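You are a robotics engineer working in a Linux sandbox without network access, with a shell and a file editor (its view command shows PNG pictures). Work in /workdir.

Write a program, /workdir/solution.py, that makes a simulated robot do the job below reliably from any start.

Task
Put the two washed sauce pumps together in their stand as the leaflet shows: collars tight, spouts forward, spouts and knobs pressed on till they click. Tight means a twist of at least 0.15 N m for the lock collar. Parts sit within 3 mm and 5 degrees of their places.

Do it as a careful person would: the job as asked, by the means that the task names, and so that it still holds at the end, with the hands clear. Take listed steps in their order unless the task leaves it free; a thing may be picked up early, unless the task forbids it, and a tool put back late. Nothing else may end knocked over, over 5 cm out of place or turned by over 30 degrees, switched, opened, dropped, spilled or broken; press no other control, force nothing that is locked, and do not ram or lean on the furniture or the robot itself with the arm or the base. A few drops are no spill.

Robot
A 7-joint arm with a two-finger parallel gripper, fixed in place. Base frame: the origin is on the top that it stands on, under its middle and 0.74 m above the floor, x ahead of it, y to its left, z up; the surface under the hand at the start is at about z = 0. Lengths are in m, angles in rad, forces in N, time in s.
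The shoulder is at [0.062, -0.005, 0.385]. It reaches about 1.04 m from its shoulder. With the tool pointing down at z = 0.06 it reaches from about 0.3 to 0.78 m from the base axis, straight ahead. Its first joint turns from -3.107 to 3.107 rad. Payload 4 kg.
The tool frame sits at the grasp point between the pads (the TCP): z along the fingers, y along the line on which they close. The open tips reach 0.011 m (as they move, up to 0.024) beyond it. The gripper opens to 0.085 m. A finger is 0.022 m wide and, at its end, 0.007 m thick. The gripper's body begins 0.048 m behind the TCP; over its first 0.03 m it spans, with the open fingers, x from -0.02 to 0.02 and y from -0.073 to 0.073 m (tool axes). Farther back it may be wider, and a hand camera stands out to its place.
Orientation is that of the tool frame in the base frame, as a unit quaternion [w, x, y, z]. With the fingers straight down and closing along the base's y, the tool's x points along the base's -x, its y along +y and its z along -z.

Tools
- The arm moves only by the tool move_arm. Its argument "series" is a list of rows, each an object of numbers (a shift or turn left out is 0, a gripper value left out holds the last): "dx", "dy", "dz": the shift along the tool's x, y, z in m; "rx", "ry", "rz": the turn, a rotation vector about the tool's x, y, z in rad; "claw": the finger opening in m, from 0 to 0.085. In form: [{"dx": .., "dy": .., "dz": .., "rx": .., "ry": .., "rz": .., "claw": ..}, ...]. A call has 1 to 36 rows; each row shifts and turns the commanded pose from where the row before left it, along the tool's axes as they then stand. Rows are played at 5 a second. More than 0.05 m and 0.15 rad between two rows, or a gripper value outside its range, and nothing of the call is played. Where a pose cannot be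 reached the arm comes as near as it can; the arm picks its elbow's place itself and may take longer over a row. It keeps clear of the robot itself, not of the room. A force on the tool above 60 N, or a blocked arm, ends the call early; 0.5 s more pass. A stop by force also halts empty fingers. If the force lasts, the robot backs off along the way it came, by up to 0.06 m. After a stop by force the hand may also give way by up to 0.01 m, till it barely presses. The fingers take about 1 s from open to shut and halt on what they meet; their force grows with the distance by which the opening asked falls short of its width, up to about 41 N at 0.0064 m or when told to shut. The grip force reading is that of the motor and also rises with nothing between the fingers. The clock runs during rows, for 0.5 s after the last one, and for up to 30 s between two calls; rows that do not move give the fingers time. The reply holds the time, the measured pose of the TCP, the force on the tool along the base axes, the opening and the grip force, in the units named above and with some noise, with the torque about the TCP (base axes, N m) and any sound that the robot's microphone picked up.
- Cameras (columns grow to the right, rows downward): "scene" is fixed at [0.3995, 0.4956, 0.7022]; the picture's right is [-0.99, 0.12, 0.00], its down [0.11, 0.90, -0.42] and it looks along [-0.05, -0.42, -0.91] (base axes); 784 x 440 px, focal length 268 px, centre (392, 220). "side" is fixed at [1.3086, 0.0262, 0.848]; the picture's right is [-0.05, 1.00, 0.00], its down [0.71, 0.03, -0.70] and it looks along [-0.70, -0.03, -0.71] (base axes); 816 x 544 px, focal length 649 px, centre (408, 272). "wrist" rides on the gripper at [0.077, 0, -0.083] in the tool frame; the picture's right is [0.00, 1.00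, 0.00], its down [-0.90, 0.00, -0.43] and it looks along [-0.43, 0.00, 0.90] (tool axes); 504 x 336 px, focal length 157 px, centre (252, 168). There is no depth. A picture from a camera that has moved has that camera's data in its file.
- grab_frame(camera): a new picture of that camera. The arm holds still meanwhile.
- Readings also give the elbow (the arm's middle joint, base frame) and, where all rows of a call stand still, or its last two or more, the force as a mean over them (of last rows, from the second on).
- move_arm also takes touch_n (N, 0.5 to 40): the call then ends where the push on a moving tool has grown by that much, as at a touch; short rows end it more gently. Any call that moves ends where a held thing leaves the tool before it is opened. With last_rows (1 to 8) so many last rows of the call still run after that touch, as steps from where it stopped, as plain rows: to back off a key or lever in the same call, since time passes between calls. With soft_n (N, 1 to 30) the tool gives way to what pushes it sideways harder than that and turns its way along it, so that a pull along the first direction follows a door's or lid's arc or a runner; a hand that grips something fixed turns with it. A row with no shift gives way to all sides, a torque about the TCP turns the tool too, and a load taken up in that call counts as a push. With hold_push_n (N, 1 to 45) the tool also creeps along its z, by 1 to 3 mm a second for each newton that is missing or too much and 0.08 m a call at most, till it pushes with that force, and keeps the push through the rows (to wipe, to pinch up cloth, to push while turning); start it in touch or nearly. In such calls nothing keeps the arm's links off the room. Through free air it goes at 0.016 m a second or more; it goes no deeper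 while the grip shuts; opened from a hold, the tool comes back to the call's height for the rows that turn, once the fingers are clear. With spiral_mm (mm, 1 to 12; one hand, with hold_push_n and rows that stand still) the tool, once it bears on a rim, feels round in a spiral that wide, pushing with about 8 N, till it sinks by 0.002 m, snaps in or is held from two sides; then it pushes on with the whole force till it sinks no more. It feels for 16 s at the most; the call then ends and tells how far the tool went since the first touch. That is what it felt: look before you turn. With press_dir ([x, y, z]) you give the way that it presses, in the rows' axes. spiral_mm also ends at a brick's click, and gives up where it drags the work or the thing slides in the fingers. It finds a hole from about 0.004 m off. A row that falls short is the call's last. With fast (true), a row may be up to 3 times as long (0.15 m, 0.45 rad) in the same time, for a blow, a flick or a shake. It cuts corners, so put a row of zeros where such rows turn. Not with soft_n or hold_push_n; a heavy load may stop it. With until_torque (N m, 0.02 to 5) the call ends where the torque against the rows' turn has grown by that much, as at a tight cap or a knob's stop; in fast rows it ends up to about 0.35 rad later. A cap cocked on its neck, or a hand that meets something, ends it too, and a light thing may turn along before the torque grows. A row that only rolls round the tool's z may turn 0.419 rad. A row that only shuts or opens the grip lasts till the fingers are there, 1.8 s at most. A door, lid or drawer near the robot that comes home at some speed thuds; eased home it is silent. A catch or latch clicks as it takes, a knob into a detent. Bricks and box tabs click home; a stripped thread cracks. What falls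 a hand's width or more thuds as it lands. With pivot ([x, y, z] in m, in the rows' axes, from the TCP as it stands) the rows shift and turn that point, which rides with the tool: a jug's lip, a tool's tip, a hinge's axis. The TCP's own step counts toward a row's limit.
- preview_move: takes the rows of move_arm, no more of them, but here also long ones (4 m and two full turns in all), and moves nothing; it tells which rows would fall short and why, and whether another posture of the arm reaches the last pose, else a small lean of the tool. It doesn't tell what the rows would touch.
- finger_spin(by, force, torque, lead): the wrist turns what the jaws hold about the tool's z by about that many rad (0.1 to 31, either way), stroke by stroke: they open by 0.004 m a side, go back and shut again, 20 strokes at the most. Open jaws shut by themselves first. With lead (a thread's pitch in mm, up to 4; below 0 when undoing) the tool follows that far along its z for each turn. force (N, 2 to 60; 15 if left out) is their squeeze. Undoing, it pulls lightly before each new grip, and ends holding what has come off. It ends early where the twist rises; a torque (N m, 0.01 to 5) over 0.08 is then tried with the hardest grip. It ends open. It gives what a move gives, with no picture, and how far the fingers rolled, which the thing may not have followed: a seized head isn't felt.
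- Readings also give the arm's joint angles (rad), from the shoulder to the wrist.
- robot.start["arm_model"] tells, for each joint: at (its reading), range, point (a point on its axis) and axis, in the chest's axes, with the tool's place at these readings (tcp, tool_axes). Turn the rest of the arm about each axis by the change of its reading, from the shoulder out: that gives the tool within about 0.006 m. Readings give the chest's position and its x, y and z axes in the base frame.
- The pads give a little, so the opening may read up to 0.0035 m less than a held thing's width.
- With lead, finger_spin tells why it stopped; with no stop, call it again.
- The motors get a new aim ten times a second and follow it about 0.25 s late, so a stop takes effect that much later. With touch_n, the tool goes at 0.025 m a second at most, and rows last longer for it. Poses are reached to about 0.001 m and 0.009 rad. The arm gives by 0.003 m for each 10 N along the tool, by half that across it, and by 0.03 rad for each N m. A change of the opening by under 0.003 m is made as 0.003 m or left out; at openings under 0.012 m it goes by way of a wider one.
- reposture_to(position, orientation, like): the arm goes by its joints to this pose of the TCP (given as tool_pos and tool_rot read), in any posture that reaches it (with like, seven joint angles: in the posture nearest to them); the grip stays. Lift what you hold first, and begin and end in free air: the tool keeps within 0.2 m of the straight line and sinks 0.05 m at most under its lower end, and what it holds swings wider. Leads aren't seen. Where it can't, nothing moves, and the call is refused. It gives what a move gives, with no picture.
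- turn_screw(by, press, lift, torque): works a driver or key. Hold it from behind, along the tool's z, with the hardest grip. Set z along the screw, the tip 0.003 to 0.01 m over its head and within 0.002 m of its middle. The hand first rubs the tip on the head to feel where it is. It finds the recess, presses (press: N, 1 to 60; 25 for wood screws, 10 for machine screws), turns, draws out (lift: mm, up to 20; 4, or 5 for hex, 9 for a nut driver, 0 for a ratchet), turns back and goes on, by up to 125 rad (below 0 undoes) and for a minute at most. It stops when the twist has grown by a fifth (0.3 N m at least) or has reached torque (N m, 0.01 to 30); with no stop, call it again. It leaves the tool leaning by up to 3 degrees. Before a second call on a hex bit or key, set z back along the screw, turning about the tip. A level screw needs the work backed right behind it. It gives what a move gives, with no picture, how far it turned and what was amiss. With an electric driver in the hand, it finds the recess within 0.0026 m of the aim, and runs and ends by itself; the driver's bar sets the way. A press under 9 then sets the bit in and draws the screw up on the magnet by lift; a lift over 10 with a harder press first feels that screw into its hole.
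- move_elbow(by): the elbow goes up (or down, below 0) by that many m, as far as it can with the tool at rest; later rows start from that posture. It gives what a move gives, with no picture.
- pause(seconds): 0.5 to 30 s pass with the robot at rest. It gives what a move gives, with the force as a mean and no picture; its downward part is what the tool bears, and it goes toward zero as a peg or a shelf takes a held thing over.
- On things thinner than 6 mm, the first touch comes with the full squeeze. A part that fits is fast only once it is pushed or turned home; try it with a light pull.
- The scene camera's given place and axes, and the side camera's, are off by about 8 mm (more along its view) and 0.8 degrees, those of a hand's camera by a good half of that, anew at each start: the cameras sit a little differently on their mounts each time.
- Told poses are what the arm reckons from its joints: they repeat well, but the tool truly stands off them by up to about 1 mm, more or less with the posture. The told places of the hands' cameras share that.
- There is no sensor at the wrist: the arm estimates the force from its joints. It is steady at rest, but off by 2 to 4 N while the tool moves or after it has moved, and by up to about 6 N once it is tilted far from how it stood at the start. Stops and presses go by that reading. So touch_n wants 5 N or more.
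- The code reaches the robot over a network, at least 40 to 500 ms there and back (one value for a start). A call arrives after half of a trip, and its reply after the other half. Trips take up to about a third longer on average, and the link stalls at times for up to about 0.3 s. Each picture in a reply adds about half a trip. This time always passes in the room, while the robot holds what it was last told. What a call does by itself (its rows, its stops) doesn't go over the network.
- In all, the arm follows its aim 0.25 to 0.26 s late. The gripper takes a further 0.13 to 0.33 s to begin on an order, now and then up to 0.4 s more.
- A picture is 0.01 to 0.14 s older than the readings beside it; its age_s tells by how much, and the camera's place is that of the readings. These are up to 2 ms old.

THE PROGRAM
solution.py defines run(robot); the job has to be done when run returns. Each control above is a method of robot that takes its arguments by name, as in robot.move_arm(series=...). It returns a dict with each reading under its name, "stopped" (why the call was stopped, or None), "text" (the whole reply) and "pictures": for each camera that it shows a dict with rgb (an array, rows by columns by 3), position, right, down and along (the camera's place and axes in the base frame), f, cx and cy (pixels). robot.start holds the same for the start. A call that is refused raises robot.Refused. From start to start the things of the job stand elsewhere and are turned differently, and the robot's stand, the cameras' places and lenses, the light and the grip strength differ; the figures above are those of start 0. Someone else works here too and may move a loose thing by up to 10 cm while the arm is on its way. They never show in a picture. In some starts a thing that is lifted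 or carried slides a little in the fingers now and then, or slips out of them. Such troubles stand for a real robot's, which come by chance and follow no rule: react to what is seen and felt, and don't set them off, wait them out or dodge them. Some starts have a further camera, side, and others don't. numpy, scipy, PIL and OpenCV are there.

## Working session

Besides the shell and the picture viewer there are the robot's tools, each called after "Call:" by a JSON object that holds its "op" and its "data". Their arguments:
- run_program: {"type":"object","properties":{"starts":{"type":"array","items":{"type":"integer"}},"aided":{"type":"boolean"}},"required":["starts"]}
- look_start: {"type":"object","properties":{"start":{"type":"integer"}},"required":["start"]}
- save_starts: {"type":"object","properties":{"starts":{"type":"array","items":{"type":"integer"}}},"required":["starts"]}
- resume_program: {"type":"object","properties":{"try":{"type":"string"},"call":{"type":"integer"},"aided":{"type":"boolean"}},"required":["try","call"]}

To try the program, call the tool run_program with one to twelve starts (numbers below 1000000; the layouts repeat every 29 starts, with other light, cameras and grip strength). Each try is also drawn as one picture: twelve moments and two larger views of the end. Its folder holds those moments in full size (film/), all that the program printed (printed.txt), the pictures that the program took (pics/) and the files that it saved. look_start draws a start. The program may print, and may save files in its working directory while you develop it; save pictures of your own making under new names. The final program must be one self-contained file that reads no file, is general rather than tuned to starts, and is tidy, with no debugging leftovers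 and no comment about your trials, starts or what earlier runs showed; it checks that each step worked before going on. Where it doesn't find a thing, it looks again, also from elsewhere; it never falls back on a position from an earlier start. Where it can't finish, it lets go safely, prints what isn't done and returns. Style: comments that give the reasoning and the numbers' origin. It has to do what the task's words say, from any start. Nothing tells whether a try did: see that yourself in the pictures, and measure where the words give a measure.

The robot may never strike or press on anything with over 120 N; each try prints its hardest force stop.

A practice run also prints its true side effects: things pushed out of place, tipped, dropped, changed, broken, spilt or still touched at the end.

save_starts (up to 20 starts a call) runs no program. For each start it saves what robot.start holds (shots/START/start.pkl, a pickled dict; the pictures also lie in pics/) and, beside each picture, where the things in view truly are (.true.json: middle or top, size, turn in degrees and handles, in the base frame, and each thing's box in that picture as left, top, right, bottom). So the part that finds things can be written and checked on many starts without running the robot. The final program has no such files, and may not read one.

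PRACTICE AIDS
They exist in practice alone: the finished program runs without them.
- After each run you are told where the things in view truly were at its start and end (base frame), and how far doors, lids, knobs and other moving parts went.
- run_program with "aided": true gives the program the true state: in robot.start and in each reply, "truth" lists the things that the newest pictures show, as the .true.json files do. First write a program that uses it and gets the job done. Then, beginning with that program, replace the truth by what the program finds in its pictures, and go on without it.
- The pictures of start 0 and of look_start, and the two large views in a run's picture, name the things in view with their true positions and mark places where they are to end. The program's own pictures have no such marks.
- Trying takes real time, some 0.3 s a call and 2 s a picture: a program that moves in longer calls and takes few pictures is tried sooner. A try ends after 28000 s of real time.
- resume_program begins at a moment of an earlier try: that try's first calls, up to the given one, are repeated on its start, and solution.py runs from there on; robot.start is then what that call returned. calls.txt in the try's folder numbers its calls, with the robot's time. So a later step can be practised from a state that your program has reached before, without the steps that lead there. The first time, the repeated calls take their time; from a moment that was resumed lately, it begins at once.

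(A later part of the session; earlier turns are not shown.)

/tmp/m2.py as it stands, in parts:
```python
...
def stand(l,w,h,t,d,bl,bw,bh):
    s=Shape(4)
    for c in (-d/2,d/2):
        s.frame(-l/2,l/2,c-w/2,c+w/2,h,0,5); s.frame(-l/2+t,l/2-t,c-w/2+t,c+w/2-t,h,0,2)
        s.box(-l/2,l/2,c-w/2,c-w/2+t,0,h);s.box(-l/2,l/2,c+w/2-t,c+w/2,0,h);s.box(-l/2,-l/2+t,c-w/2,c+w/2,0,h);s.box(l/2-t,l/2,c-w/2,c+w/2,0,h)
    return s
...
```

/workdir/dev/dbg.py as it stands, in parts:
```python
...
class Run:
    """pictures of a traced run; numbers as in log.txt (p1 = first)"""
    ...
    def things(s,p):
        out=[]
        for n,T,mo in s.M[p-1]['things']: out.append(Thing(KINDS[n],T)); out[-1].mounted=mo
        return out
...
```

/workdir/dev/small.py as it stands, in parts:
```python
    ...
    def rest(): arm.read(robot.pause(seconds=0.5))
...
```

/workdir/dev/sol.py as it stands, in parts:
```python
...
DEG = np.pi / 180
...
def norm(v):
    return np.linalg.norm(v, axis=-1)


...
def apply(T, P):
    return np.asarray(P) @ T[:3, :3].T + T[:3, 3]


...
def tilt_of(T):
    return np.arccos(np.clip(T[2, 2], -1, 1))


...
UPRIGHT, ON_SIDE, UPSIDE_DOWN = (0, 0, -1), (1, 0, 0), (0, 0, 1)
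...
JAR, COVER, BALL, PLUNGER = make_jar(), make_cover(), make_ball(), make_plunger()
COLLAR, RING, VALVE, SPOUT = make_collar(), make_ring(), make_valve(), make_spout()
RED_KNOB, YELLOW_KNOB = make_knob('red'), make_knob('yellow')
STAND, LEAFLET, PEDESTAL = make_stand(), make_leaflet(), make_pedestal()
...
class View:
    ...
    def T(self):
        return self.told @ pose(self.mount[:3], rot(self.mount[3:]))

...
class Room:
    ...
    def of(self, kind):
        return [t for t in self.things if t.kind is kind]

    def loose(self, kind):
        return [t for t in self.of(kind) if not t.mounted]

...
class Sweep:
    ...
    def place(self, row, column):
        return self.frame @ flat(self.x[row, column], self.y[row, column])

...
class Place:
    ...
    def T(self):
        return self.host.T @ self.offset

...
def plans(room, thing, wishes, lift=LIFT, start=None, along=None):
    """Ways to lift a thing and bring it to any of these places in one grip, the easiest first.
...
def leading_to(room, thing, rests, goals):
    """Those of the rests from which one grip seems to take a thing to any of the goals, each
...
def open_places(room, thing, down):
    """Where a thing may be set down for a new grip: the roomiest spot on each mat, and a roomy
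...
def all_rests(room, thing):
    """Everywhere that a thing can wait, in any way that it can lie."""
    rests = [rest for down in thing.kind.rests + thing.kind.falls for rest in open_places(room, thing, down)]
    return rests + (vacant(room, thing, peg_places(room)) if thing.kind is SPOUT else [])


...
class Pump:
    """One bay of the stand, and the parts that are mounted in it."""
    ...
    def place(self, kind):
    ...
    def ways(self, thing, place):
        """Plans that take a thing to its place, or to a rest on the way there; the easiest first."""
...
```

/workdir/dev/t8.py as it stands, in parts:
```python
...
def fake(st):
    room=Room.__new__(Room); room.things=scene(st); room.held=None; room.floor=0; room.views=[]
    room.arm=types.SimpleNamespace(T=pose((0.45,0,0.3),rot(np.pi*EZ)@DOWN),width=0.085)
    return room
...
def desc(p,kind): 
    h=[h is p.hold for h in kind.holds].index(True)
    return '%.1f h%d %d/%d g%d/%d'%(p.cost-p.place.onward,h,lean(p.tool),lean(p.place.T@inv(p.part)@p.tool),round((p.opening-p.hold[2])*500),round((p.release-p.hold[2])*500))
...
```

```bash
cd /workdir && awk '($1>=724 && $1<=730) || ($1>=753 && $1<=758) || ($1>=783 && $1<=797)' runs/035_start171/moves.txt | cut -c1-250
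cat > /tmp/q.py <<'E'
from t8 import *
import sol
R=Run('035_start171')
for p in (113,117,121):
    room=fake(0); room.things=R.things(p+1); stand=room.of(STAND)[0]
    room.arm.T=R.M[p-1]['tool']
    pump=Pump(room,stand,-0.0488,RED_KNOB)
    for y in (-0.0488,0.0488):
        pump=Pump(room,stand,y,RED_KNOB)
        pump.parts[COVER]=min(room.of(COVER),key=lambda t:norm(t.middle-apply(stand.T,(0,y,0.08))))
        thing=min(room.loose(VALVE),key=lambda t:norm(t.middle-(0.31,0.38,0)))
        t0=time.time()
        for pl in itertools.islice(pump.ways(thing,pump.place(VALVE)),6):
            print(p,y,desc(pl,VALVE),pl.place.host.kind.name,int(tilt_of(pl.place.T)/DEG),'%.1f'%pl.place.onward,'%.0fs'%(time.time()-t0))
        break
E
dev/py /tmp/q.py
```

```text
724 1238.6 move_arm 6  [332.5 349.3 74.0] F [1.3, 0.9, -0.1] M [-0.35, 0.02, 0.06] w26.0 e [0.43, 0.1, 0.56] j [1.6, 0.6, 0.9, 0.3]   
725 1239.9 pause 0 {'seconds': 0.5} [332.7 349.1 74.0] F [1.3, 1.0, -0.1] M [-0.38, 0.01, 0.06] w26.0 e [0.43, 0.1, 0.56] j [1.6, 0.6, 0.9, 0.3]   
728 1253.7 move_arm 6  [318.0 378.7 81.7] F [0.7, 1.8, 0.4] M [-0.54, -0.15, -0.18] w35.9 e [0.35, 0.18, 0.63] j [1.8, 0.9, 0.7, 0.2]   
729 1255.0 pause 0 {'seconds': 0.5} [318.0 378.6 81.6] F [0.5, 2.1, 0.2] M [-0.58, -0.17, -0.18] w35.9 e [0.35, 0.18, 0.63] j [1.8, 0.9, 0.7, 0.2]   
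753 1288.9 move_arm 6  [331.8 348.7 74.6] F [1.1, 0.9, -0.3] M [-0.34, 0.07, 0.13] w26.0 e [0.44, 0.09, 0.55] j [1.6, 0.7, 1.0, 0.3]   
754 1290.2 pause 0 {'seconds': 0.5} [332.1 348.6 74.6] F [0.9, 0.9, -0.4] M [-0.33, 0.06, 0.14] w26.0 e [0.44, 0.09, 0.55] j [1.6, 0.7, 1.0, 0.3]   
757 1305.6 move_arm 6  [308.6 378.9 82.0] F [0.6, 1.6, 0.8] M [-0.34, 0.05, 0.09] w35.9 e [0.36, 0.17, 0.62] j [1.8, 1.0, 0.7, 0.1]   
758 1306.9 pause 0 {'seconds': 0.5} [308.7 378.7 81.7] F [0.8, 1.5, 0.6] M [-0.32, 0.08, 0.08] w35.9 e [0.36, 0.17, 0.62] j [1.8, 0.9, 0.7, 0.1]   
783 1340.8 move_arm 5  [307.6 348.1 78.6] F [1.4, 1.7, 1.2] M [-0.4, 0.08, 0.06] w26.0 e [0.36, 0.16, 0.64] j [1.9, 1.0, 0.7, -0.2]   
784 1342.1 pause 0 {'seconds': 0.5} [307.6 348.0 78.5] F [1.4, 1.4, 0.9] M [-0.36, 0.08, 0.07] w26.0 e [0.36, 0.16, 0.64] j [1.9, 1.0, 0.7, -0.2]   
787 1354.2 move_arm 8  [294.3 327.0 61.0] F [0.2, -1.0, -0.1] M [0.06, -0.1, -0.02] w35.9 e [0.46, -0.08, 0.49] j [2.1, 1.0, 0.3, 0.4]   
788 1359.7 move_elbow 0 {'by': 0.3} [294.2 327.0 60.9] F [0.3, -0.5, 0.6] M [-0.07, -0.21, -0.02] w35.9 e [0.42, 0.05, 0.6] j [2.1, -1.1, 0.4, 2.4]   
790 1361.8 move_arm 5  [312.6 322.0 54.6] F [-0.7, -1.2, 0.7] M [0.02, -0.01, -0.1] w35.9 e [0.46, -0.11, 0.48] j [2.1, -1.0, 0.2, 2.8]   
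791 1363.9 move_elbow 0 {'by': 0.3} [312.8 321.9 54.6] F [-0.2, 0.1, 0.8] M [-0.16, -0.21, -0.07] w35.9 e [0.45, -0.04, 0.53] j [2.1, -1.3, 0.5, 3.1]   
793 1365.9 move_arm 4  [325.5 316.9 50.8] F [-0.7, -0.5, 0.3] M [-0.17, -0.39, -0.05] w35.9 e [0.45, -0.16, 0.43] j [2.1, -1.0, 0.3, 3.0]   
794 1367.2 pause 0 {'seconds': 0.5} [325.5 316.9 50.8] F [-0.3, -0.7, 0.0] M [-0.11, -0.35, 0.0] w35.9 e [0.45, -0.16, 0.43] j [2.1, -1.1, 0.3, 3.0]   
796 1371.5 move_arm 14 {'touch_n': 11} [313.1 363.1 24.1] F [-1.4, -1.4, 0.6] M [-0.03, -0.49, -0.14] w35.9 e [0.45, -0.16, 0.34] j [2.0, -0.8, 0.1, 2.8]   
797 1372.5 move_arm 1  [312.6 361.9 22.8] F [-0.8, -0.7, 1.1] M [-0.1, -0.42, -0.03] w35.9 e [0.45, -0.16, 0.34] j [2.0, -0.8, 0.0, 2.8]   
113 -0.0488 0.6 h0 0/0 g11/6 stand 90 16.8 9s
113 -0.0488 0.8 h0 0/0 g11/6 stand 90 16.8 9s
113 -0.0488 0.8 h0 0/0 g11/6 stand 90 16.8 9s
113 -0.0488 0.6 h0 0/0 g11/6 stand 90 17.5 10s
113 -0.0488 0.8 h0 0/0 g11/6 stand 90 17.5 10s
113 -0.0488 0.8 h0 0/0 g11/6 stand 90 17.5 10s
117 -0.0488 0.6 h0 0/0 g11/6 stand 90 16.8 10s
117 -0.0488 0.8 h0 0/0 g11/6 stand 90 16.8 10s
117 -0.0488 0.8 h0 0/0 g11/6 stand 90 16.8 10s
117 -0.0488 0.6 h0 0/0 g11/6 stand 90 17.5 11s
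117 -0.0488 0.8 h0 0/0 g11/6 stand 90 17.5 11s
117 -0.0488 0.8 h0 0/0 g11/6 stand 90 17.5 11s
121 -0.0488 6.6 h0 60/30 g11/6 parts mat 0 5.0 6s
121 -0.0488 7.3 h0 60/30 g11/6 parts mat 0 5.0 6s
121 -0.0488 6.7 h0 60/30 g11/6 jar mat 0 5.4 10s
121 -0.0488 7.4 h0 60/30 g11/6 jar mat 0 5.4 10s
121 -0.0488 6.6 h0 60/30 g11/6 stand 0 6.0 17s
121 -0.0488 7.3 h0 60/30 g11/6 stand 0 6.0 17s
```

```bash
cd /workdir && cat src/g_find.py src/h_survey.py
```

```text
# ---------------------------------------------------------------------------
# Finding things anywhere on the table.
# ---------------------------------------------------------------------------

class Sweep:
    """Pictures laid onto level planes over a patch of the table. What lies in such a plane
    falls onto the same cells from every point of view; the rest is smeared out."""

    def __init__(self, views, frame, low, high, cell):
        self.views, self.frame, self.low, self.cell = views, frame, np.array(low), cell
        self.size = tuple(np.ceil((np.array(high) - low) / cell).astype(int))
        x, y = np.meshgrid(*(np.arange(n) * cell for n in self.size))
        self.x, self.y = (x + low[0]).astype(np.float32), (y + low[1]).astype(np.float32)
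        self.layers = {}

    def _laid(self, z, source):
        """Each picture's source on the plane, with a weight that favours near, steep sight."""
        to_frame = np.array([[self.cell, 0, self.low[0]], [0, self.cell, self.low[1]],
                             [0, 0, z], [0, 0, 1]])
        for view in self.views:
            lens = np.array([[view.f, 0, view.centre[0]], [0, view.f, view.centre[1]], [0, 0, 1]])
            H = lens @ (inv(view.T) @ self.frame @ to_frame)[:3]
            eye = apply(inv(self.frame), view.T[:3, 3]).tolist()
            rise = eye[2] - z
            weight = rise ** 4 / ((self.x - eye[0]) ** 2 + (self.y - eye[1]) ** 2 + rise ** 2) ** 3
            ahead = cv2.warpPerspective(view.clear(), H, self.size, flags=cv2.WARP_INVERSE_MAP)
            depth = (inv(view.T) @ self.frame)[2].tolist()
            weight *= ahead * (depth[0] * self.x + depth[1] * self.y + depth[2] * z + depth[3] > 0)
            yield weight, cv2.warpPerspective(source(view), H, self.size, borderMode=cv2.BORDER_REPLICATE,
                                              flags=cv2.WARP_INVERSE_MAP | cv2.INTER_LINEAR)

    def colour(self, name, z):
        total, weights = 0, 0.05
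        for weight, mask in self._laid(z, lambda view: view.mask(name)):
            total, weights = total + weight * mask, weights + weight
        return total / weights

    def edges(self, level, heading):
        """Evidence of an edge in a plane (levels are 6 mm apart) along one of 12 headings."""
        if level not in self.layers:
            total, weights = 0, 0.3
            for weight, image in self._laid(level * 6 * MM, lambda view: view.image):
                gx, gy = (cv2.Sobel(image, -1, *order, ksize=1) for order in ((1, 0), (0, 1)))
                xx, yy, xy = (cv2.transform(v, np.ones((1, 3))) for v in (gx * gx, gy * gy, gx * gy))
                # Twice the gradient's angle, so that dark on light counts like light on dark.
                # It saturates at 25 grey levels, and clutter of all headings cancels out.
                scale = weight / (xx + yy + 25 ** 2)
                total, weights = total + np.dstack([(yy - xx) * scale, -2 * xy * scale]), weights + weight
            self.layers[level] = cv2.GaussianBlur(total / weights[..., None], (0, 0), 0.6)
        if (level, heading) not in self.layers:
            twice = 2 * heading * np.pi / 12
            along = np.array([[np.cos(twice), np.sin(twice)]])
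            self.layers[level, heading] = cv2.transform(self.layers[level], along)
        return self.layers[level, heading]

    def match(self, kind, T):
        """For each cell, how well the kind's edges fit with the pose T moved there."""
        eye = apply(inv(T), EZ * 5)
        P, tangent, _ = kind.edges(eye, T[2, :3])
        shown = ~kind.hides(P, eye)
        P, tangent = apply(T, P[shown]), unit(tangent[shown]) @ T[:3, :3].T
        level = np.abs(tangent[:, 2]) < 0.7
        keys = np.c_[P[:, :2] / self.cell, P[:, 2] / (6 * MM),
                     np.arctan2(tangent[:, 1], tangent[:, 0]) * 12 / np.pi][level].round().astype(int)
        keys = keys[::max(1, len(keys) // 70)]
        total = np.zeros(self.size[::-1], np.float32)
        for x, y, z, heading in keys:
            there = np.s_[max(y, 0):min(y, 0) or None, max(x, 0):min(x, 0) or None]
            here = np.s_[max(-y, 0):min(-y, 0) or None, max(-x, 0):min(-x, 0) or None]
            total[here] += self.edges(max(z, 0), heading % 12)[there]
        return total / len(keys)

    def place(self, row, column):
        return self.frame @ flat(self.x[row, column], self.y[row, column])

    def best(self, kind, T, headings, count=1, bonus=0.0):
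        """Scores and poses of the best matches, with the pose T turned to any of these headings.
        bonus is added to each cell's score."""
        score, which = np.full(self.size[::-1], -9.0), np.zeros(self.size[::-1])
        for heading in headings:
            match = self.match(kind, flat(0, 0, 0, heading) @ T) + bonus
            which[match > score] = heading
            score = np.maximum(score, match)
        rows, columns = np.nonzero(score == cv2.dilate(score, np.ones((7, 7))))
        cells = sorted(zip(rows, columns), key=lambda cell: -score[cell])[:count]
        return [(score[cell], self.place(*cell) @ flat(0, 0, 0, which[cell]) @ T) for cell in cells]

    def covers(self, point):
        cell = (apply(inv(self.frame), point)[:2] - self.low) / self.cell
        return (cell > 0).all() and (cell < self.size).all()

    def only_near(self, x, y, radius):
        return np.where(np.hypot(self.x - x, self.y - y) < radius, 0, -5)


def resting(kind, down, ground=0.0):
    """The kind lying with that side down, its middle over the origin."""
    R = between(down, -EZ) if down[2] < 0.99 else rot(np.pi * EX)
    middle = R @ kind.middle
    return pose((-middle[0], -middle[1], ground - (kind.points @ R[2]).min()), R)


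# The mats' middles in the frame of the stand (x forward). They may lie some cm off these.
MAT_PLACES = {PARTS_MAT: (0.0, 0.245), JAR_MAT: (0.0, -0.235)}


def find_bench(views):
    """The stand's frame, roughly, from the two green mats at its sides; and the share of the
    less visible mat that shows."""
    sweep = Sweep(views, np.eye(4), (-0.6, -1.1), (1.2, 1.1), 0.01)
    green = (sweep.colour('green', MAT_TOP) > 0.2).astype(np.float32)
    x, y = np.meshgrid(*[np.arange(-45, 46) * 0.01] * 2)
    best = (-1, None, 0)
    for yaw in np.arange(0, 360, 5) * DEG:
        ahead, left = np.cos(yaw) * x + np.sin(yaw) * y, np.cos(yaw) * y - np.sin(yaw) * x
        shares = []
        for place in MAT_PLACES.values():
            mat = (np.abs(ahead - place[0]) < MAT_HALF[0]) & (np.abs(left - place[1]) < MAT_HALF[1])
            shares.append(cv2.filter2D(green, -1, (mat / mat.sum()).astype(np.float32),
                                       borderType=cv2.BORDER_CONSTANT))
        # The stand faces the table's front, and so away from the robot.
        score = (shares[0] + shares[1]) * (np.cos(yaw) * sweep.x + np.sin(yaw) * sweep.y > 0)
        cell = np.unravel_index(score.argmax(), score.shape)
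        if score[cell] > best[0]:
            best = (score[cell], sweep.place(*cell) @ flat(0, 0, 0, yaw), min(s[cell] for s in shares))
    return best[1:]


def find_fixtures(views, frame, mount):
    """The stand, the two mats and the leaflet. The camera's mount is fitted along with them."""
    sweep = Sweep(views, frame, (-0.5, -0.5), (0.25, 0.5), 4 * MM)
    headings = np.arange(-12, 12.1, 1.5) * DEG
    fixtures = [Thing(kind, sweep.best(kind, np.eye(4), headings, 1, sweep.only_near(*at, 0.09))[0][1], views)
                for kind, at in {STAND: (0, 0), **MAT_PLACES}.items()]
    calibrate(mount, fixtures, fixtures, (8, 6, 5, 4, 4, 3, 3, 2, 2, 2, 1.5, 1.5))
    # The leaflet stands behind the stand and leans back by 31 degrees. Its foot can be mistaken
    # for other lines, so each guess is checked by all four edges in the board's own plane.
    sweep = Sweep(views, fixtures[0].T, (-0.55, -0.45), (0, 0.45), 4 * MM)
    behind, leaning = sweep.only_near(-0.24, 0, 0.16), up(6 * MM) @ turn(EY, 59 * DEG)
    guesses = [guess for heading in headings for guess in sweep.best(LEAFLET, leaning, [heading], 3, behind)]
    boards = []
    for _, T in sorted(guesses, key=lambda guess: -guess[0])[:30]:
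        plane = Sweep(views, T, (-0.32, -0.36), (0.02, 0.36), 4 * MM)
        boards += plane.best(LEAFLET, np.eye(4), [0], 1, np.where(np.abs(plane.x) < 5 * MM, 0, -5))
    boards = [Thing(LEAFLET, T, views) for _, T in sorted(boards, key=lambda board: -board[0])[:6]]
    for board in boards:
        fit(board, views, fixtures, spread(20, 2, 1, 3), (6, 6) + COARSE)
    return fixtures + [max(boards, key=lambda board: support(board, views, fixtures)[0])]


def find_blue_mat(views, stand):
    """The nearest thing of the job next door, in a list; an empty one if it isn't there."""
    sweep = Sweep(views, stand.T, (-0.45, -0.75), (0.1, -0.35), 4 * MM)
    blue = cv2.blur(sweep.colour('blue', MAT_TOP), (60, 30))
    mat = Thing(BLUE_MAT, sweep.best(BLUE_MAT, np.eye(4), np.arange(-9, 10, 1.5) * DEG, 1, 2 * blue)[0][1])
    fit(mat, views, [], spread(5, 0.1, 0.1, 2), COARSE)
    return [mat] * (paint(mat, views, [], 'blue') > 0.25)


def ground_under(P, things, margin=0.0):
    """The height of the table under points, or of a mat if they are that far within its edge."""
    height = np.zeros(np.shape(P)[:-1])
    for mat in things:
        if mat.kind in MAT_PLACES:
            height[(np.abs(apply(inv(mat.T), P)[..., :2]) < MAT_HALF - margin).all(-1)] = MAT_TOP
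    return height


def float_of(thing, others):
    """How far a thing is above the table and the mats; below 0 if it reaches into them."""
    P = apply(thing.T, thing.kind.points)
    return (P[:, 2] - ground_under(P, others, 2.5 * MM)).min()


def distance_between(a, b):
    return b.kind.distance(apply(inv(b.T) @ a.T, a.kind.points)).min()


def overlap(a, b):
    """How deep two things reach into each other; below 0 if they are apart."""
    apart = norm(a.middle - b.middle)
    if apart > a.kind.radius + b.kind.radius + 0.01:
        return -0.01
    # Two that lie in the same place have no face within the other.
    return max(-distance_between(a, b), -distance_between(b, a), min(a.kind.radius, b.kind.radius) * 0.7 - apart)


def belief(thing, views, others):
    """How well pictures bear out a thing, by its edges and by its colour (0 to 1)."""
    edges, share = support(thing, views, others)
    edges *= min(2 * share, 1)
    if thing.kind is RING and tilt_of(thing.T) > 60 * DEG:
        # Any two lines, such as those of a shadow, may pass for the ends of a lying ring.
        edges = min(edges, 2 * flank_support(thing, views, others))
    if thing.kind.colour is None:
        # Steel and white plastic mirror a little of a mat, but are never mostly green.
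        return edges * min(2 - 2 * paint(thing, views, others, 'green'), 1)
    return np.sqrt(edges * max(paint(thing, views, others, thing.kind.colour), 0))


def believed(kind):
    """The least rating that counts. A part that is there gets 0.45 to 0.85, and a chance fit on
    other things seldom over 0.4. For the steel parts, with their faint outlines, both are lower."""
    return 0.36 if kind in (COVER, PLUNGER, SPOUT) else 0.41


def turned(kind, T, R):
    """A pose after a rotation, in the base's axes, about the kind's middle."""
    middle = apply(T, kind.middle)
    return pose(middle, R) @ pose(-middle) @ T


def nearest_rest(thing, rests):
    """Of these directions in a thing's frame, the one that points down most; in the base's axes."""
    return thing.T[:3, :3] @ max(rests, key=lambda rest: -thing.T[2, :3] @ rest)


def square_up(thing):
    """Give a round thing the spin in which its y axis is level. A ring has no top or bottom."""
    if thing.kind is BALL:
        thing.T = pose(thing.middle - BALL.middle)
    if thing.kind is RING and thing.T[2, 2] < 0:
        thing.T = turned(RING, thing.T, rot(np.pi * thing.T[:3, 0]))
    if thing.kind.turns == 0:
        thing.T = thing.T @ turn(EZ, np.arctan2(-thing.T[2, 1], -thing.T[2, 0]))


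def lay_down(thing, others):
    """Let a thing sink and tip, in small steps, until it rests on the table and the mats."""
    for _ in range(5):
        P, centre = apply(thing.T, thing.kind.points), apply(thing.T, thing.kind.weight)
        rates = np.c_[np.ones(len(P)), np.cross(P - centre, EZ)[:, :2]]
        rise, *tip = linprog((1, 0, 0), -rates, P[:, 2] - ground_under(P, others, 2 * MM),
                             bounds=[(None, None)] + [(-5 * DEG, 5 * DEG)] * 2).x
        thing.T = pose(centre + rise * EZ, rot((*tip, 0))) @ pose(-centre) @ thing.T
        if norm(tip) < DEG:
            return


def refine(thing, views, others):
    """Fit a loose thing, and give the belief in it. A small or thin one shows its height and lean
    only roughly; they are known from the way it rests, unless it clearly leans on something."""
    kind, planar = thing.kind, spread(6, 0.1, 0.1, 10)
    square_up(thing)
    level = Thing(kind, thing.T)
    fit(thing, views, others, spread(6, 4, 8, 10), COARSE)
    rating, thing.level = belief(thing, views, others), False
    if kind.radius < 30 * MM:
        level.T = turned(kind, level.T, between(nearest_rest(level, kind.rests + kind.falls), -EZ))
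        P = apply(level.T, kind.points)
        ground = ground_under([thing.middle], others)[0] if P[:, 2].min() < 0.05 else PLATE_TOP
        level.T[2, 3] += ground - P[:, 2].min()
        fit(level, views, others, planar, COARSE)
    elif kind is SPOUT and tilt_of(level.T) > 60 * DEG and level.middle[2] < 0.05:
        for _ in range(2):
            lay_down(level, others)
            fit(level, views, others, planar, COARSE)
    elif kind is SPOUT:
        fit(level, views, others, spread(1.5, 1, 1, 5), COARSE)
    else:
        level = None
    if level and float_of(level, others) > -1.5 * MM and belief(level, views, others) > rating - 0.05:
        thing.T, thing.level, rating = level.T, True, max(rating, belief(level, views, others))
    square_up(thing)
    return rating


def swivelled(kind, seat, views, others):
    """The pose on a seat that the pictures bear out best; a spout may point any way there."""
    if kind is not SPOUT or tilt_of(seat) > 10 * DEG:
        return seat
    things = [Thing(kind, seat @ turn(EZ, angle * DEG)) for angle in range(0, 360, 10)]
    for thing in things:
        fit(thing, views, others, spread(1, 0.7, 0.5, 6), (4, 2))
    best = max(things, key=lambda thing: belief(thing, views, others))
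    fit(best, views, others, spread(1, 0.7, 0.5, 6))
    return best.T


def rate(kind, poses, views, others, rests):
    """Fit a thing from each of these poses, and from the twins of the best. Gives those that are
    upright or near one of the rests, with their ratings, the best first. A pose that only a fall brings
    about needs more proof."""
    def rated(T):
        thing = Thing(kind, T, views)
        rating = refine(thing, views, others)
        usual, unusual = (nearest_rest(thing, some)[2] for some in (kind.rests, rests))
        return rating - 0.06 * (unusual < usual) - 0.05 * (kind.radius < 30 * MM and not thing.level), thing

    found = sorted(map(rated, poses), key=lambda sighting: -sighting[0])
    found += [rated(turned(kind, thing.T, rot(np.pi * thing.T[:3, :3] @ axis)))
              for _, thing in found[:4] for axis in kind.twins]
    found = [(rating, thing) for rating, thing in found if nearest_rest(thing, rests + [-EZ])[2] < -0.69]
    return sorted(found, key=lambda sighting: -sighting[0])


def guess(kind, sweep, others, bonus, ground, rests):
    """Poses in which the pictures may show a thing of that kind."""
    # A spout is little more than a bent line, and many other lines match it as well.
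    guesses, count = [], 14 if kind is SPOUT else 6
    for down in rests:
        T = resting(kind, down, ground)
        # Headings so close that the outline moves by 5 mm from one to the next.
        turns = kind.turns if abs(down[2]) > 0.99 else 1
        headings = np.arange(0, 2 * np.pi / turns, 5 * MM / kind.radius) if turns else [0]
        coloured = sweep.colour(kind.colour, apply(T, kind.middle)[2]) if kind.colour else 0
        found = sweep.best(kind, T, headings, count, bonus + coloured)
        # The best two of each way to rest are always tried.
        guesses += [(score + (k < 2), T) for k, (score, T) in enumerate(found) if score > 0.1]
    poses = [T for _, T in sorted(guesses, key=lambda guess: -guess[0])[:2 * count + 2]]
    # Thin, shiny parts that stand in their seats on the mat show little in a level plane.
    for mat in others:
        if mat.kind is PARTS_MAT and ground < 0.05:
            seats = [mat.T @ flat(x * MM, y * MM, MAT_TOP) for x, y in SEATS.get(kind, ())]
            poses += [swivelled(kind, T, sweep.views, others) for T in seats if sweep.covers(T[:3, 3])]
    return poses


def find_parts(sweep, known, wanted, fallen=False, ground=MAT_TOP / 2, hints=()):
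    """Up to the wanted number of each kind, lying at about that height beside the known things.
    hints are further poses to try."""
    found = []
    # What lies on a blue mat belongs to another job.
    size = round(0.05 / sweep.cell)
    foreign = cv2.blur(sweep.colour('blue', MAT_TOP), (size, size)) > 0.25
    for kind, count in wanted.items():
        others = known + found
        taken = np.uint8(foreign & (kind not in (JAR, COVER)))
        for other in others:
            P = apply(inv(sweep.frame) @ other.T, other.kind.points)
            if other.kind not in (LEAFLET, PEDESTAL):
                P = P[np.abs(P[:, 2] - ground - 20 * MM) < 8 * MM]
            if len(P) and other.kind not in (*MAT_PLACES, SURROUNDINGS, COVER if ground > 0.05 else None):
                hull = cv2.convexHull(np.int32((P[:, :2] - sweep.low) / sweep.cell))
                cv2.fillConvexPoly(taken, hull, 1)
        rests = kind.rests + kind.falls * fallen
        hinted = [swivelled(kind, T, sweep.views, others) for T in hints]
        poses = guess(kind, sweep, others, -5.0 * taken, ground, rests)
        for rating, thing in rate(kind, poses + hinted, sweep.views, others, rests):
            # A part that is still at a hinted pose may well be on a peg or a rod.
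            stayed = any(norm(thing.middle - apply(T, kind.middle)) < 6 * MM for T in hinted)
            solid = [t for t in known + found if t.kind not in (*MAT_PLACES, BLUE_MAT)]
            if count and rating > believed(kind) and (stayed or (
                    all(overlap(thing, t) < min(5 * MM, kind.radius / 5) for t in solid)
                    and -7 * MM < float_of(thing, others) < ground + 8 * MM)):
                found.append(thing)
                count -= 1
    return found


# ---------------------------------------------------------------------------
# The survey: one look over the whole bench.
# ---------------------------------------------------------------------------

# The patch of the table that the job takes up, in the stand's frame.
BENCH = (-0.33, -0.56), (0.27, 0.58)


def locate_bench(room):
    """The stand's frame, roughly: from the first pictures, or else by looking round."""
    arm = room.arm
    views = [View(picture, told_pose(picture), np.zeros(6), *((arm.T, arm.width) if name == 'wrist' else ()))
             for name, picture in arm.robot.start['pictures'].items()]
    arm.follow([shifted(arm.T, EZ * max(0.34 - arm.T[2, 3], 0.01))], 0.085)
    for bearing in (0, 30, -30, None):
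        frame, share = find_bench(views)
        if share > 0.3:
            return frame
        if bearing is not None:
            views.append(room.look_at(rot(bearing * DEG * EZ) @ EX * 0.5, 0.45))
    raise Trouble('the two green mats were not found')


def look_over(room, frame, distance):
    """Two rows of pictures, a fifth of a metre apart, so that each spot shows in several."""
    ys = np.linspace(-0.42, 0.42, 5) * (-1 if apply(inv(frame), room.arm.T[:3, 3])[1] > 0 else 1)
    stops = [(0.08, y, EX) for y in ys] + [(-0.13, y, EY * np.sign(y + 0.01)) for y in ys[::-1]]
    views = []
    for x, y, lean in stops:
        with contextlib.suppress(Trouble):
            views.append(room.look_at(apply(frame, (x, y, 0)), distance, frame[:3, :3] @ (EZ + 0.35 * lean)))
    return views


def missing_parts(room):
    return {kind: count - len(room.of(kind)) for kind, count in KIT.items() if len(room.of(kind)) < count}


def search_bench(room, frame, views, fallen=False):
    """Add the parts that are still missing, where these pictures show them."""
    sweep = Sweep(views, frame, *BENCH, 3 * MM)
    room.things += find_parts(sweep, room.others(), missing_parts(room), fallen)


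def read_labels(stand, views):
    """Turn the stand's frame to face the way that its labels do; gives the y of the bay with the
    red label. The labels are 80 by 20 mm, halfway up the bays' front walls."""
    def share(colour, x, y):
        P = apply(stand.T, [(x * 63.5 * MM, (y * BAY_PITCH / 2 + along) * MM, z * MM)
                            for along in range(-24, 25, 4) for z in range(18, 35, 4)])
        shown = [(view, P[view.shows(P, [stand])]) for view in views]
        return max([view.at(view.mask(colour), view.project(Q)[None]).mean() for view, Q in shown
                    if len(Q) > 20], default=0)

    readings = {(x, y): share('red', x, y) + max(share('yellow', x, -y), share('orange', x, -y))
                for x in (1, -1) for y in (1, -1)}
    x, y = max(readings, key=readings.get)
    if readings[x, y] < 0.25:
        return None
    stand.T = stand.T @ turn(EZ, np.pi * (x < 0))
    return x * y * BAY_PITCH / 2 * MM


def survey(room):
    """Find everything, and which bay is for ketchup."""
    # Until the things are known, the hand keeps above the tallest, the leaflet (0.27 m).
    room.things, room.floor = [Thing(PEDESTAL, np.eye(4))], 0.285
    frame = locate_bench(room)
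    surroundings = Thing(SURROUNDINGS, frame)
    room.things.append(surroundings)
    views = look_over(room, frame, 0.39)
    find_pads(views)
    fixtures = find_fixtures(views, frame, room.arm.mount)
    if min(support(thing, views, fixtures)[0] for thing in fixtures) < 0.33:
        views += look_over(room, fixtures[0].T, 0.45)
        fixtures = find_fixtures(views, frame, room.arm.mount)
    stand = fixtures[0]
    surroundings.T = stand.T
    room.things += fixtures + find_blue_mat(views, stand)
    search_bench(room, stand.T, views)
    # A part that wasn't found may be in the way; a jar or a plunger is up to 0.15 m high.
    room.floor = 0.15 * bool(missing_parts(room))
    # Near pictures with the hand turned all round lay bare how the camera is mounted.
    start = room.arm.chart()
    rolls = np.array([60, 140, 220, 300])[::1 if start[3] < np.pi else -1] * DEG
    bearing = to_chart(pose(stand.middle, DOWN))[1]
    near = []
    for roll in rolls:
        side = rot((bearing + roll) * EZ) @ -EX
        near.append(room.look_at(stand.middle, 0.19, EZ + 0.4 * side, target=stand, side=side))
    near.append(room.look_at(stand.middle, 0.22, stand.T[:3, :3] @ (EZ + EX), target=stand))
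    level = fixtures[:3] + [t for t in room.things if t.kind in (COLLAR, RING) and tilt_of(t.T) < DEG]
    for thing in level:
        thing.views = views + near
    calibrate(room.arm.mount, level, room.things, COARSE + (1.5, 1.5))
    ketchup = read_labels(stand, near)
    if ketchup is None:
        near.append(room.look_at(stand.middle, 0.22, stand.T[:3, :3] @ (EZ - EX), target=stand))
        ketchup = read_labels(stand, near + views)
    if ketchup is None:
        raise Trouble("the stand's labels could not be read")
    if missing_parts(room):
        search_bench(room, stand.T, look_over(room, stand.T, 0.28))
    room.ketchup, room.floor = ketchup, 0.0
```

```bash
cd /workdir && cat src/a_base.py src/b_shape.py
```

```text
import contextlib
import copy
import dataclasses
import functools
import heapq
import itertools

import numpy as np
import cv2
from scipy.optimize import linprog
from scipy.spatial import cKDTree
from scipy.spatial.transform import Rotation

MM = 0.001
DEG = np.pi / 180
EX, EY, EZ = np.eye(3)


# ---------------------------------------------------------------------------
# Rigid motions. A pose is a 4 x 4 matrix, in metres.
# ---------------------------------------------------------------------------

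def norm(v):
    return np.linalg.norm(v, axis=-1)


def unit(v):
    v = np.asarray(v, float)
    return v / np.maximum(norm(v), 1e-12)[..., None]


def rot(v):
    return cv2.Rodrigues(np.asarray(v, float))[0]


def rotvec(R):
    return Rotation.from_matrix(R).as_rotvec()


def pose(p=(0, 0, 0), R=None):
    T = np.eye(4)
    T[:3, 3] = p
    if R is not None:
        T[:3, :3] = R
    return T


def turn(axis, angle):
    return pose(R=rot(np.asarray(axis) * angle))


def flat(x, y, z=0.0, yaw=0.0):
    """An upright pose."""
    return pose((x, y, z), rot(EZ * yaw))


def up(h):
    return pose((0, 0, h))


def inv(T):
    return pose(-T[:3, :3].T @ T[:3, 3], T[:3, :3].T)


def apply(T, P):
    return np.asarray(P) @ T[:3, :3].T + T[:3, 3]


def yaw_of(T):
    return np.arctan2(T[1, 0] - T[0, 1], T[0, 0] + T[1, 1])


def tilt_of(T):
    return np.arccos(np.clip(T[2, 2], -1, 1))


def wrap(a):
    return (a + np.pi) % (2 * np.pi) - np.pi


def between(a, b):
    """The shortest rotation that takes the direction a to b."""
    axis = np.cross(a, b)
    return rot(unit(axis) * np.arctan2(norm(axis), np.dot(a, b)))


def gap(A, B):
    """Distance and angle between two poses."""
    return norm(A[:3, 3] - B[:3, 3]), norm(rotvec(A[:3, :3].T @ B[:3, :3]))


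def blend(A, B, s):
    step = rotvec(A[:3, :3].T @ B[:3, :3]) * s
    return pose(A[:3, 3] + s * (B[:3, 3] - A[:3, 3]), A[:3, :3] @ rot(step))


def across(axis):
    """Two unit vectors square to an axis and to each other."""
    u = unit(np.cross(axis, EX if abs(axis[0]) < 0.9 else EY))
    return u, np.cross(axis, u)


# ---------------------------------------------------------------------------
# Shapes: the edges that a camera sees, and the solids that hide or block.
# ---------------------------------------------------------------------------

# What the samples along a round solid stand for.
FLANK, SPHERE, POLISHED = range(3)
# Polished steel mirrors the ceiling's light where its face is within these angles of the right
# slant: round the tube, and along it.
GLINT_WIDTH, GLINT_LENGTH = 19 * DEG, 25 * DEG


class Shape:
    """A rigid thing made of boxes and rods. It is described in mm and kept in m.

    An edge sample has a point, a tangent, and a shade: a direction in which the
    picture gets brighter across the edge, or zero where that can't be told.
    """

    def __init__(self, step=3.0):
        self.step = step
        self.fixed = np.zeros((0, 9))
        self.rounds = np.zeros((0, 9))
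        self.boxes = np.zeros((0, 6))
        self.rods = np.zeros((0, 7))

    def _spread(self, length):
        n = max(2, round(length / self.step))
        return ((np.arange(n) + 0.5) / n)[:, None]

    def _add(self, P, T, shade):
        rows = np.hstack(np.broadcast_arrays(P * MM, T, np.asarray(shade, float)))
        self.fixed = np.vstack([self.fixed, rows])

    def line(self, a, b, shade=(0, 0, 0)):
        a, b = np.array(a, float), np.array(b, float)
        self._add(a + self._spread(norm(b - a)) * (b - a), unit(b - a), shade)

    def frame(self, x0, x1, y0, y1, z, shade=0, corner=0):
        """A level rectangle; shade 1 is brighter outside, -1 brighter inside."""
        for x, side in ((x0, -1), (x1, 1)):
            self.line((x, y0 + corner, z), (x, y1 - corner, z), shade * side * EX)
        for y, side in ((y0, -1), (y1, 1)):
            self.line((x0 + corner, y, z), (x1 - corner, y, z), shade * side * EY)

    def circle(self, centre, r, shade=0):
        """A level circle; shade as for a frame."""
        a = 2 * np.pi * self._spread(max(2 * np.pi * r, 16 * self.step))
        out = np.cos(a) * EX + np.sin(a) * EY
        self._add(np.array(centre) + r * out, np.cross(EZ, out), shade * out)

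    def outline(self, a, b, r, r2=None, sort=FLANK):
        """The two flanks of a rod or cone, which depend on the point of view."""
        a, b = np.array(a, float), np.array(b, float)
        s = self._spread(norm(b - a))
        r2 = r if r2 is None else r2
        rows = np.broadcast_arrays((a + s * (b - a)) * MM, unit(b - a))
        rest = np.broadcast_arrays((r + s * (r2 - r)) * MM, (r2 - r) / norm(b - a), sort)
        self.rounds = np.vstack([self.rounds, np.hstack([*rows, *rest])])

    def sphere(self, centre, r):
        a = np.pi * (np.arange(12) + 0.5) / 12
        rows = [[*np.array(centre) * MM, 0, 0, 0, r * MM, t, SPHERE] for t in a]
        self.rounds = np.vstack([self.rounds, rows])

    def box(self, x0, x1, y0, y1, z0, z1):
        self.boxes = np.vstack([self.boxes, np.array([x0, y0, z0, x1, y1, z1]) * MM])

    def rod(self, a, b, r):
        self.rods = np.vstack([self.rods, np.array([*a, *b, r]) * MM])

    def drum(self, x, r, z0, z1, ends=(True, True)):
        """An upright cylinder with its edges."""
        self.rod((x, 0, z0), (x, 0, z1), r)
        self.outline((x, 0, z0), (x, 0, z1), r)
        for z, seen in zip((z0, z1), ends):
            if seen:
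                self.circle((x, 0, z), r)

    def edges(self, eye, zenith):
        """Points, tangents and shades of all edges; eye and zenith are in the shape's frame."""
        # Light falls from above, so the fixed shades hold only for a thing that is upright.
        P, T, shades = [self.fixed[:, :3]], [self.fixed[:, 3:6]], [self.fixed[:, 6:] * (zenith[2] > 0.7)]
        C, A, (r, slope, sort) = self.rounds[:, :3], self.rounds[:, 3:6], self.rounds[:, 6:].T
        sight, ball = eye - C, sort == SPHERE
        high = np.sum(sight * A, 1)
        toward = sight - high[:, None] * A
        far = np.maximum(norm(toward), 1e-6)
        toward = toward / far[:, None]
        lean = np.where(ball, r / far, (r + slope * high) / far)
        # On a thin polished tube the glint is far plainer than the flanks, and stands in for them.
        mirror = unit(unit(sight) + zenith)
        slant = np.sum(mirror * A, 1)
        glint = (sort == POLISHED) & (np.abs(slant) < np.sin(GLINT_LENGTH))
        toward[glint], lean[glint] = unit(mirror - slant[:, None] * A)[glint], np.cos(GLINT_WIDTH)
        side = np.cross(A, toward)
        if ball.any():
            u, v = across(toward[ball][0])
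            side[ball] = np.outer(np.cos(slope[ball]), u) + np.outer(np.sin(slope[ball]), v)
        # An eye within the cone sees no flank; the samples then sink into the solid.
        r = np.where(np.abs(lean) < 1, r, 0)[:, None]
        lean = np.clip(lean, -1, 1)[:, None]
        for sign in (1, -1):
            out = lean * toward + sign * np.sqrt(1 - lean ** 2) * side
            P.append(C + r * out)
            T.append(np.where(ball[:, None], np.cross(toward, side), A + slope[:, None] * out))
            shades.append(-sign * side * glint[:, None])
        return np.vstack(P), np.vstack(T), np.vstack(shades)

    def hides(self, P, eye, grow=-0.3 * MM):
        """Whether a solid lies between each point and the eye (all in the shape's frame)."""
        D = eye - P
        hidden = np.zeros(len(P), bool)
        if len(self.boxes):
            rate = 1 / np.where(np.abs(D) < 1e-9, 1e-9, D)[:, None]
            t0 = (self.boxes[:, :3] - grow - P[:, None]) * rate
            t1 = (self.boxes[:, 3:] + grow - P[:, None]) * rate
            enter = np.maximum(np.minimum(t0, t1).max(2), 0)
            hidden |= (enter < np.minimum(np.maximum(t0, t1).min(2), 1)).any(1)
        if len(self.rods):
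            start, span = self.rods[:, :3], self.rods[:, 3:6] - self.rods[:, :3]
            axis, offset = unit(span), P[:, None] - start
            h, dh = np.sum(offset * axis, 2), D @ axis.T
            dh = np.where(np.abs(dh) < 1e-9, 1e-9, dh)
            a = np.maximum(np.sum(D * D, 1)[:, None] - dh * dh, 1e-12)
            b = np.sum(offset * D[:, None], 2) - h * dh
            c = np.sum(offset * offset, 2) - h * h - (self.rods[:, 6] + grow) ** 2
            root = np.sqrt(np.maximum(b * b - a * c, 0))
            t0, t1 = (-grow - h) / dh, (norm(span) + grow - h) / dh
            enter = np.maximum(np.maximum((-b - root) / a, np.minimum(t0, t1)), 0)
            hidden |= (enter < np.minimum(np.minimum((root - b) / a, np.maximum(t0, t1)), 1)).any(1)
        return hidden

    def distance(self, P):
        """Signed distance of points (in the shape's frame) from the solids."""
        d = np.full(len(P), np.inf)
        for box in self.boxes:
            q = np.maximum(box[:3] - P, P - box[3:])
            d = np.minimum(d, norm(np.maximum(q, 0)) + np.minimum(q.max(1), 0))
        for rod in self.rods:
            span, offset = rod[3:6] - rod[:3], P - rod[:3]
            h = offset @ unit(span)
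            wide = np.sqrt(np.maximum(np.sum(offset * offset, 1) - h * h, 0)) - rod[6]
            long = np.maximum(-h, h - norm(span))
            outside = np.hypot(np.maximum(wide, 0), np.maximum(long, 0))
            d = np.minimum(d, outside + np.minimum(np.maximum(wide, long), 0))
        return d

    def cloud(self, step):
        """Points on the faces of the solids, about step mm apart."""
        def ticks(a, b):
            return np.linspace(a, b, max(2, round((b - a) / (step * MM)) + 1))

        points = []
        for box in self.boxes:
            grid = np.stack(np.meshgrid(*map(ticks, box[:3], box[3:])), -1).reshape(-1, 3)
            points.append(grid[((grid == box[:3]) | (grid == box[3:])).any(1)])
        for rod in self.rods:
            start, span, r = rod[:3], rod[3:6] - rod[:3], rod[6]
            u, v = across(unit(span))
            hoops = [(h, r) for h in ticks(0, norm(span))]
            hoops += [(h, q) for h in (0, norm(span)) for q in ticks(0, r)[:-1]]
            for h, q in hoops:
                a = np.linspace(0, 2 * np.pi, max(12, round(2 * np.pi * q / (step * MM))), False)
                points.append(start + h * unit(span) + q * (np.outer(np.cos(a), u)
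                                                            + np.outer(np.sin(a), v)))
        return np.vstack(points)
```

```bash
cd /workdir && cat > /tmp/q.py <<'E'
from t8 import *
import sol
R=Run('035_start171')
for p in (113,117,121):
    room=fake(0); room.things=R.things(p+1); stand=room.of(STAND)[0]
    room.arm.T=R.M[p-1]['tool']
    y=-0.0488
    pump=Pump(room,stand,y,RED_KNOB)
    pump.parts[COVER]=min(room.of(COVER),key=lambda t:norm(t.middle-apply(stand.T,(0,y,0.08))))
    thing=min(room.loose(VALVE),key=lambda t:norm(t.middle-(0.31,0.38,0)))
    print(np.round(thing.T,3))
    place=pump.place(VALVE)
    ready=list(leading_to(room,thing,open_places(room,thing,UPRIGHT),[place]))
    print([(r.host.kind.name,np.round(r.T[:3,3],3),round(r.onward,1)) for r in ready])
    print([desc(q,VALVE) for q in itertools.islice(plans(room,thing,ready),5)])
    if p==113:
        lying = [rest for rest in all_rests(room, thing) if tilt_of(rest.T) > DEG]
        for r in leading_to(room,thing,lying,ready):
            q=next(plans(room,thing,ready,start=r.T),None)
            print(r.host.kind.name,np.round(r.T[:3,3],3),int(np.arctan2(r.T[1,2],r.T[0,2])/DEG),'%.1f'%r.onward,q and desc(q,VALVE))
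E
dev/py /tmp/q.py
```

```text
[[ 0.     0.956  0.293  0.314]
 [-0.     0.293 -0.956  0.389]
 [-1.     0.     0.     0.007]
 [ 0.     0.     0.     1.   ]]
[('parts mat', array([0.35 , 0.237, 0.008]), np.float64(5.0)), ('jar mat', array([ 0.795, -0.106,  0.008]), np.float64(5.4)), ('stand', array([ 0.463, -0.117,  0.   ]), np.float64(6.0))]
[]
parts mat [0.353 0.248 0.015] -105 16.4 None
jar mat [ 0.798 -0.117  0.015] 103 16.9 8.0 h0 60/30 g11/6
jar mat [ 0.803 -0.114  0.015] 133 15.5 None
jar mat [ 0.806 -0.104  0.015] -166 15.3 None
jar mat [ 0.803 -0.099  0.015] -136 15.8 None
stand [0.319 0.381 0.007] -165 16.6 None
stand [0.305 0.389 0.007] -75 16.8 6.6 h0 60/30 g11/6
stand [0.297 0.381 0.007] -15 17.5 7.4 h0 60/30 g11/6
[[-0.     0.961  0.276  0.305]
 [ 0.     0.276 -0.961  0.389]
 [-1.    -0.    -0.     0.007]
 [ 0.     0.     0.     1.   ]]
[('parts mat', array([0.35 , 0.237, 0.008]), np.float64(5.0)), ('jar mat', array([ 0.795, -0.106,  0.008]), np.float64(5.4)), ('stand', array([ 0.463, -0.117,  0.   ]), np.float64(6.0))]
[]
[[ 0.     0.963  0.269  0.305]
 [-0.     0.269 -0.963  0.389]
 [-1.    -0.     0.     0.007]
 [ 0.     0.     0.     1.   ]]
[('parts mat', array([0.35 , 0.237, 0.008]), np.float64(5.0)), ('jar mat', array([ 0.795, -0.106,  0.008]), np.float64(5.4)), ('stand', array([ 0.463, -0.117,  0.   ]), np.float64(6.0))]
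['6.6 h0 60/30 g11/6', '7.3 h0 60/30 g11/6']
```

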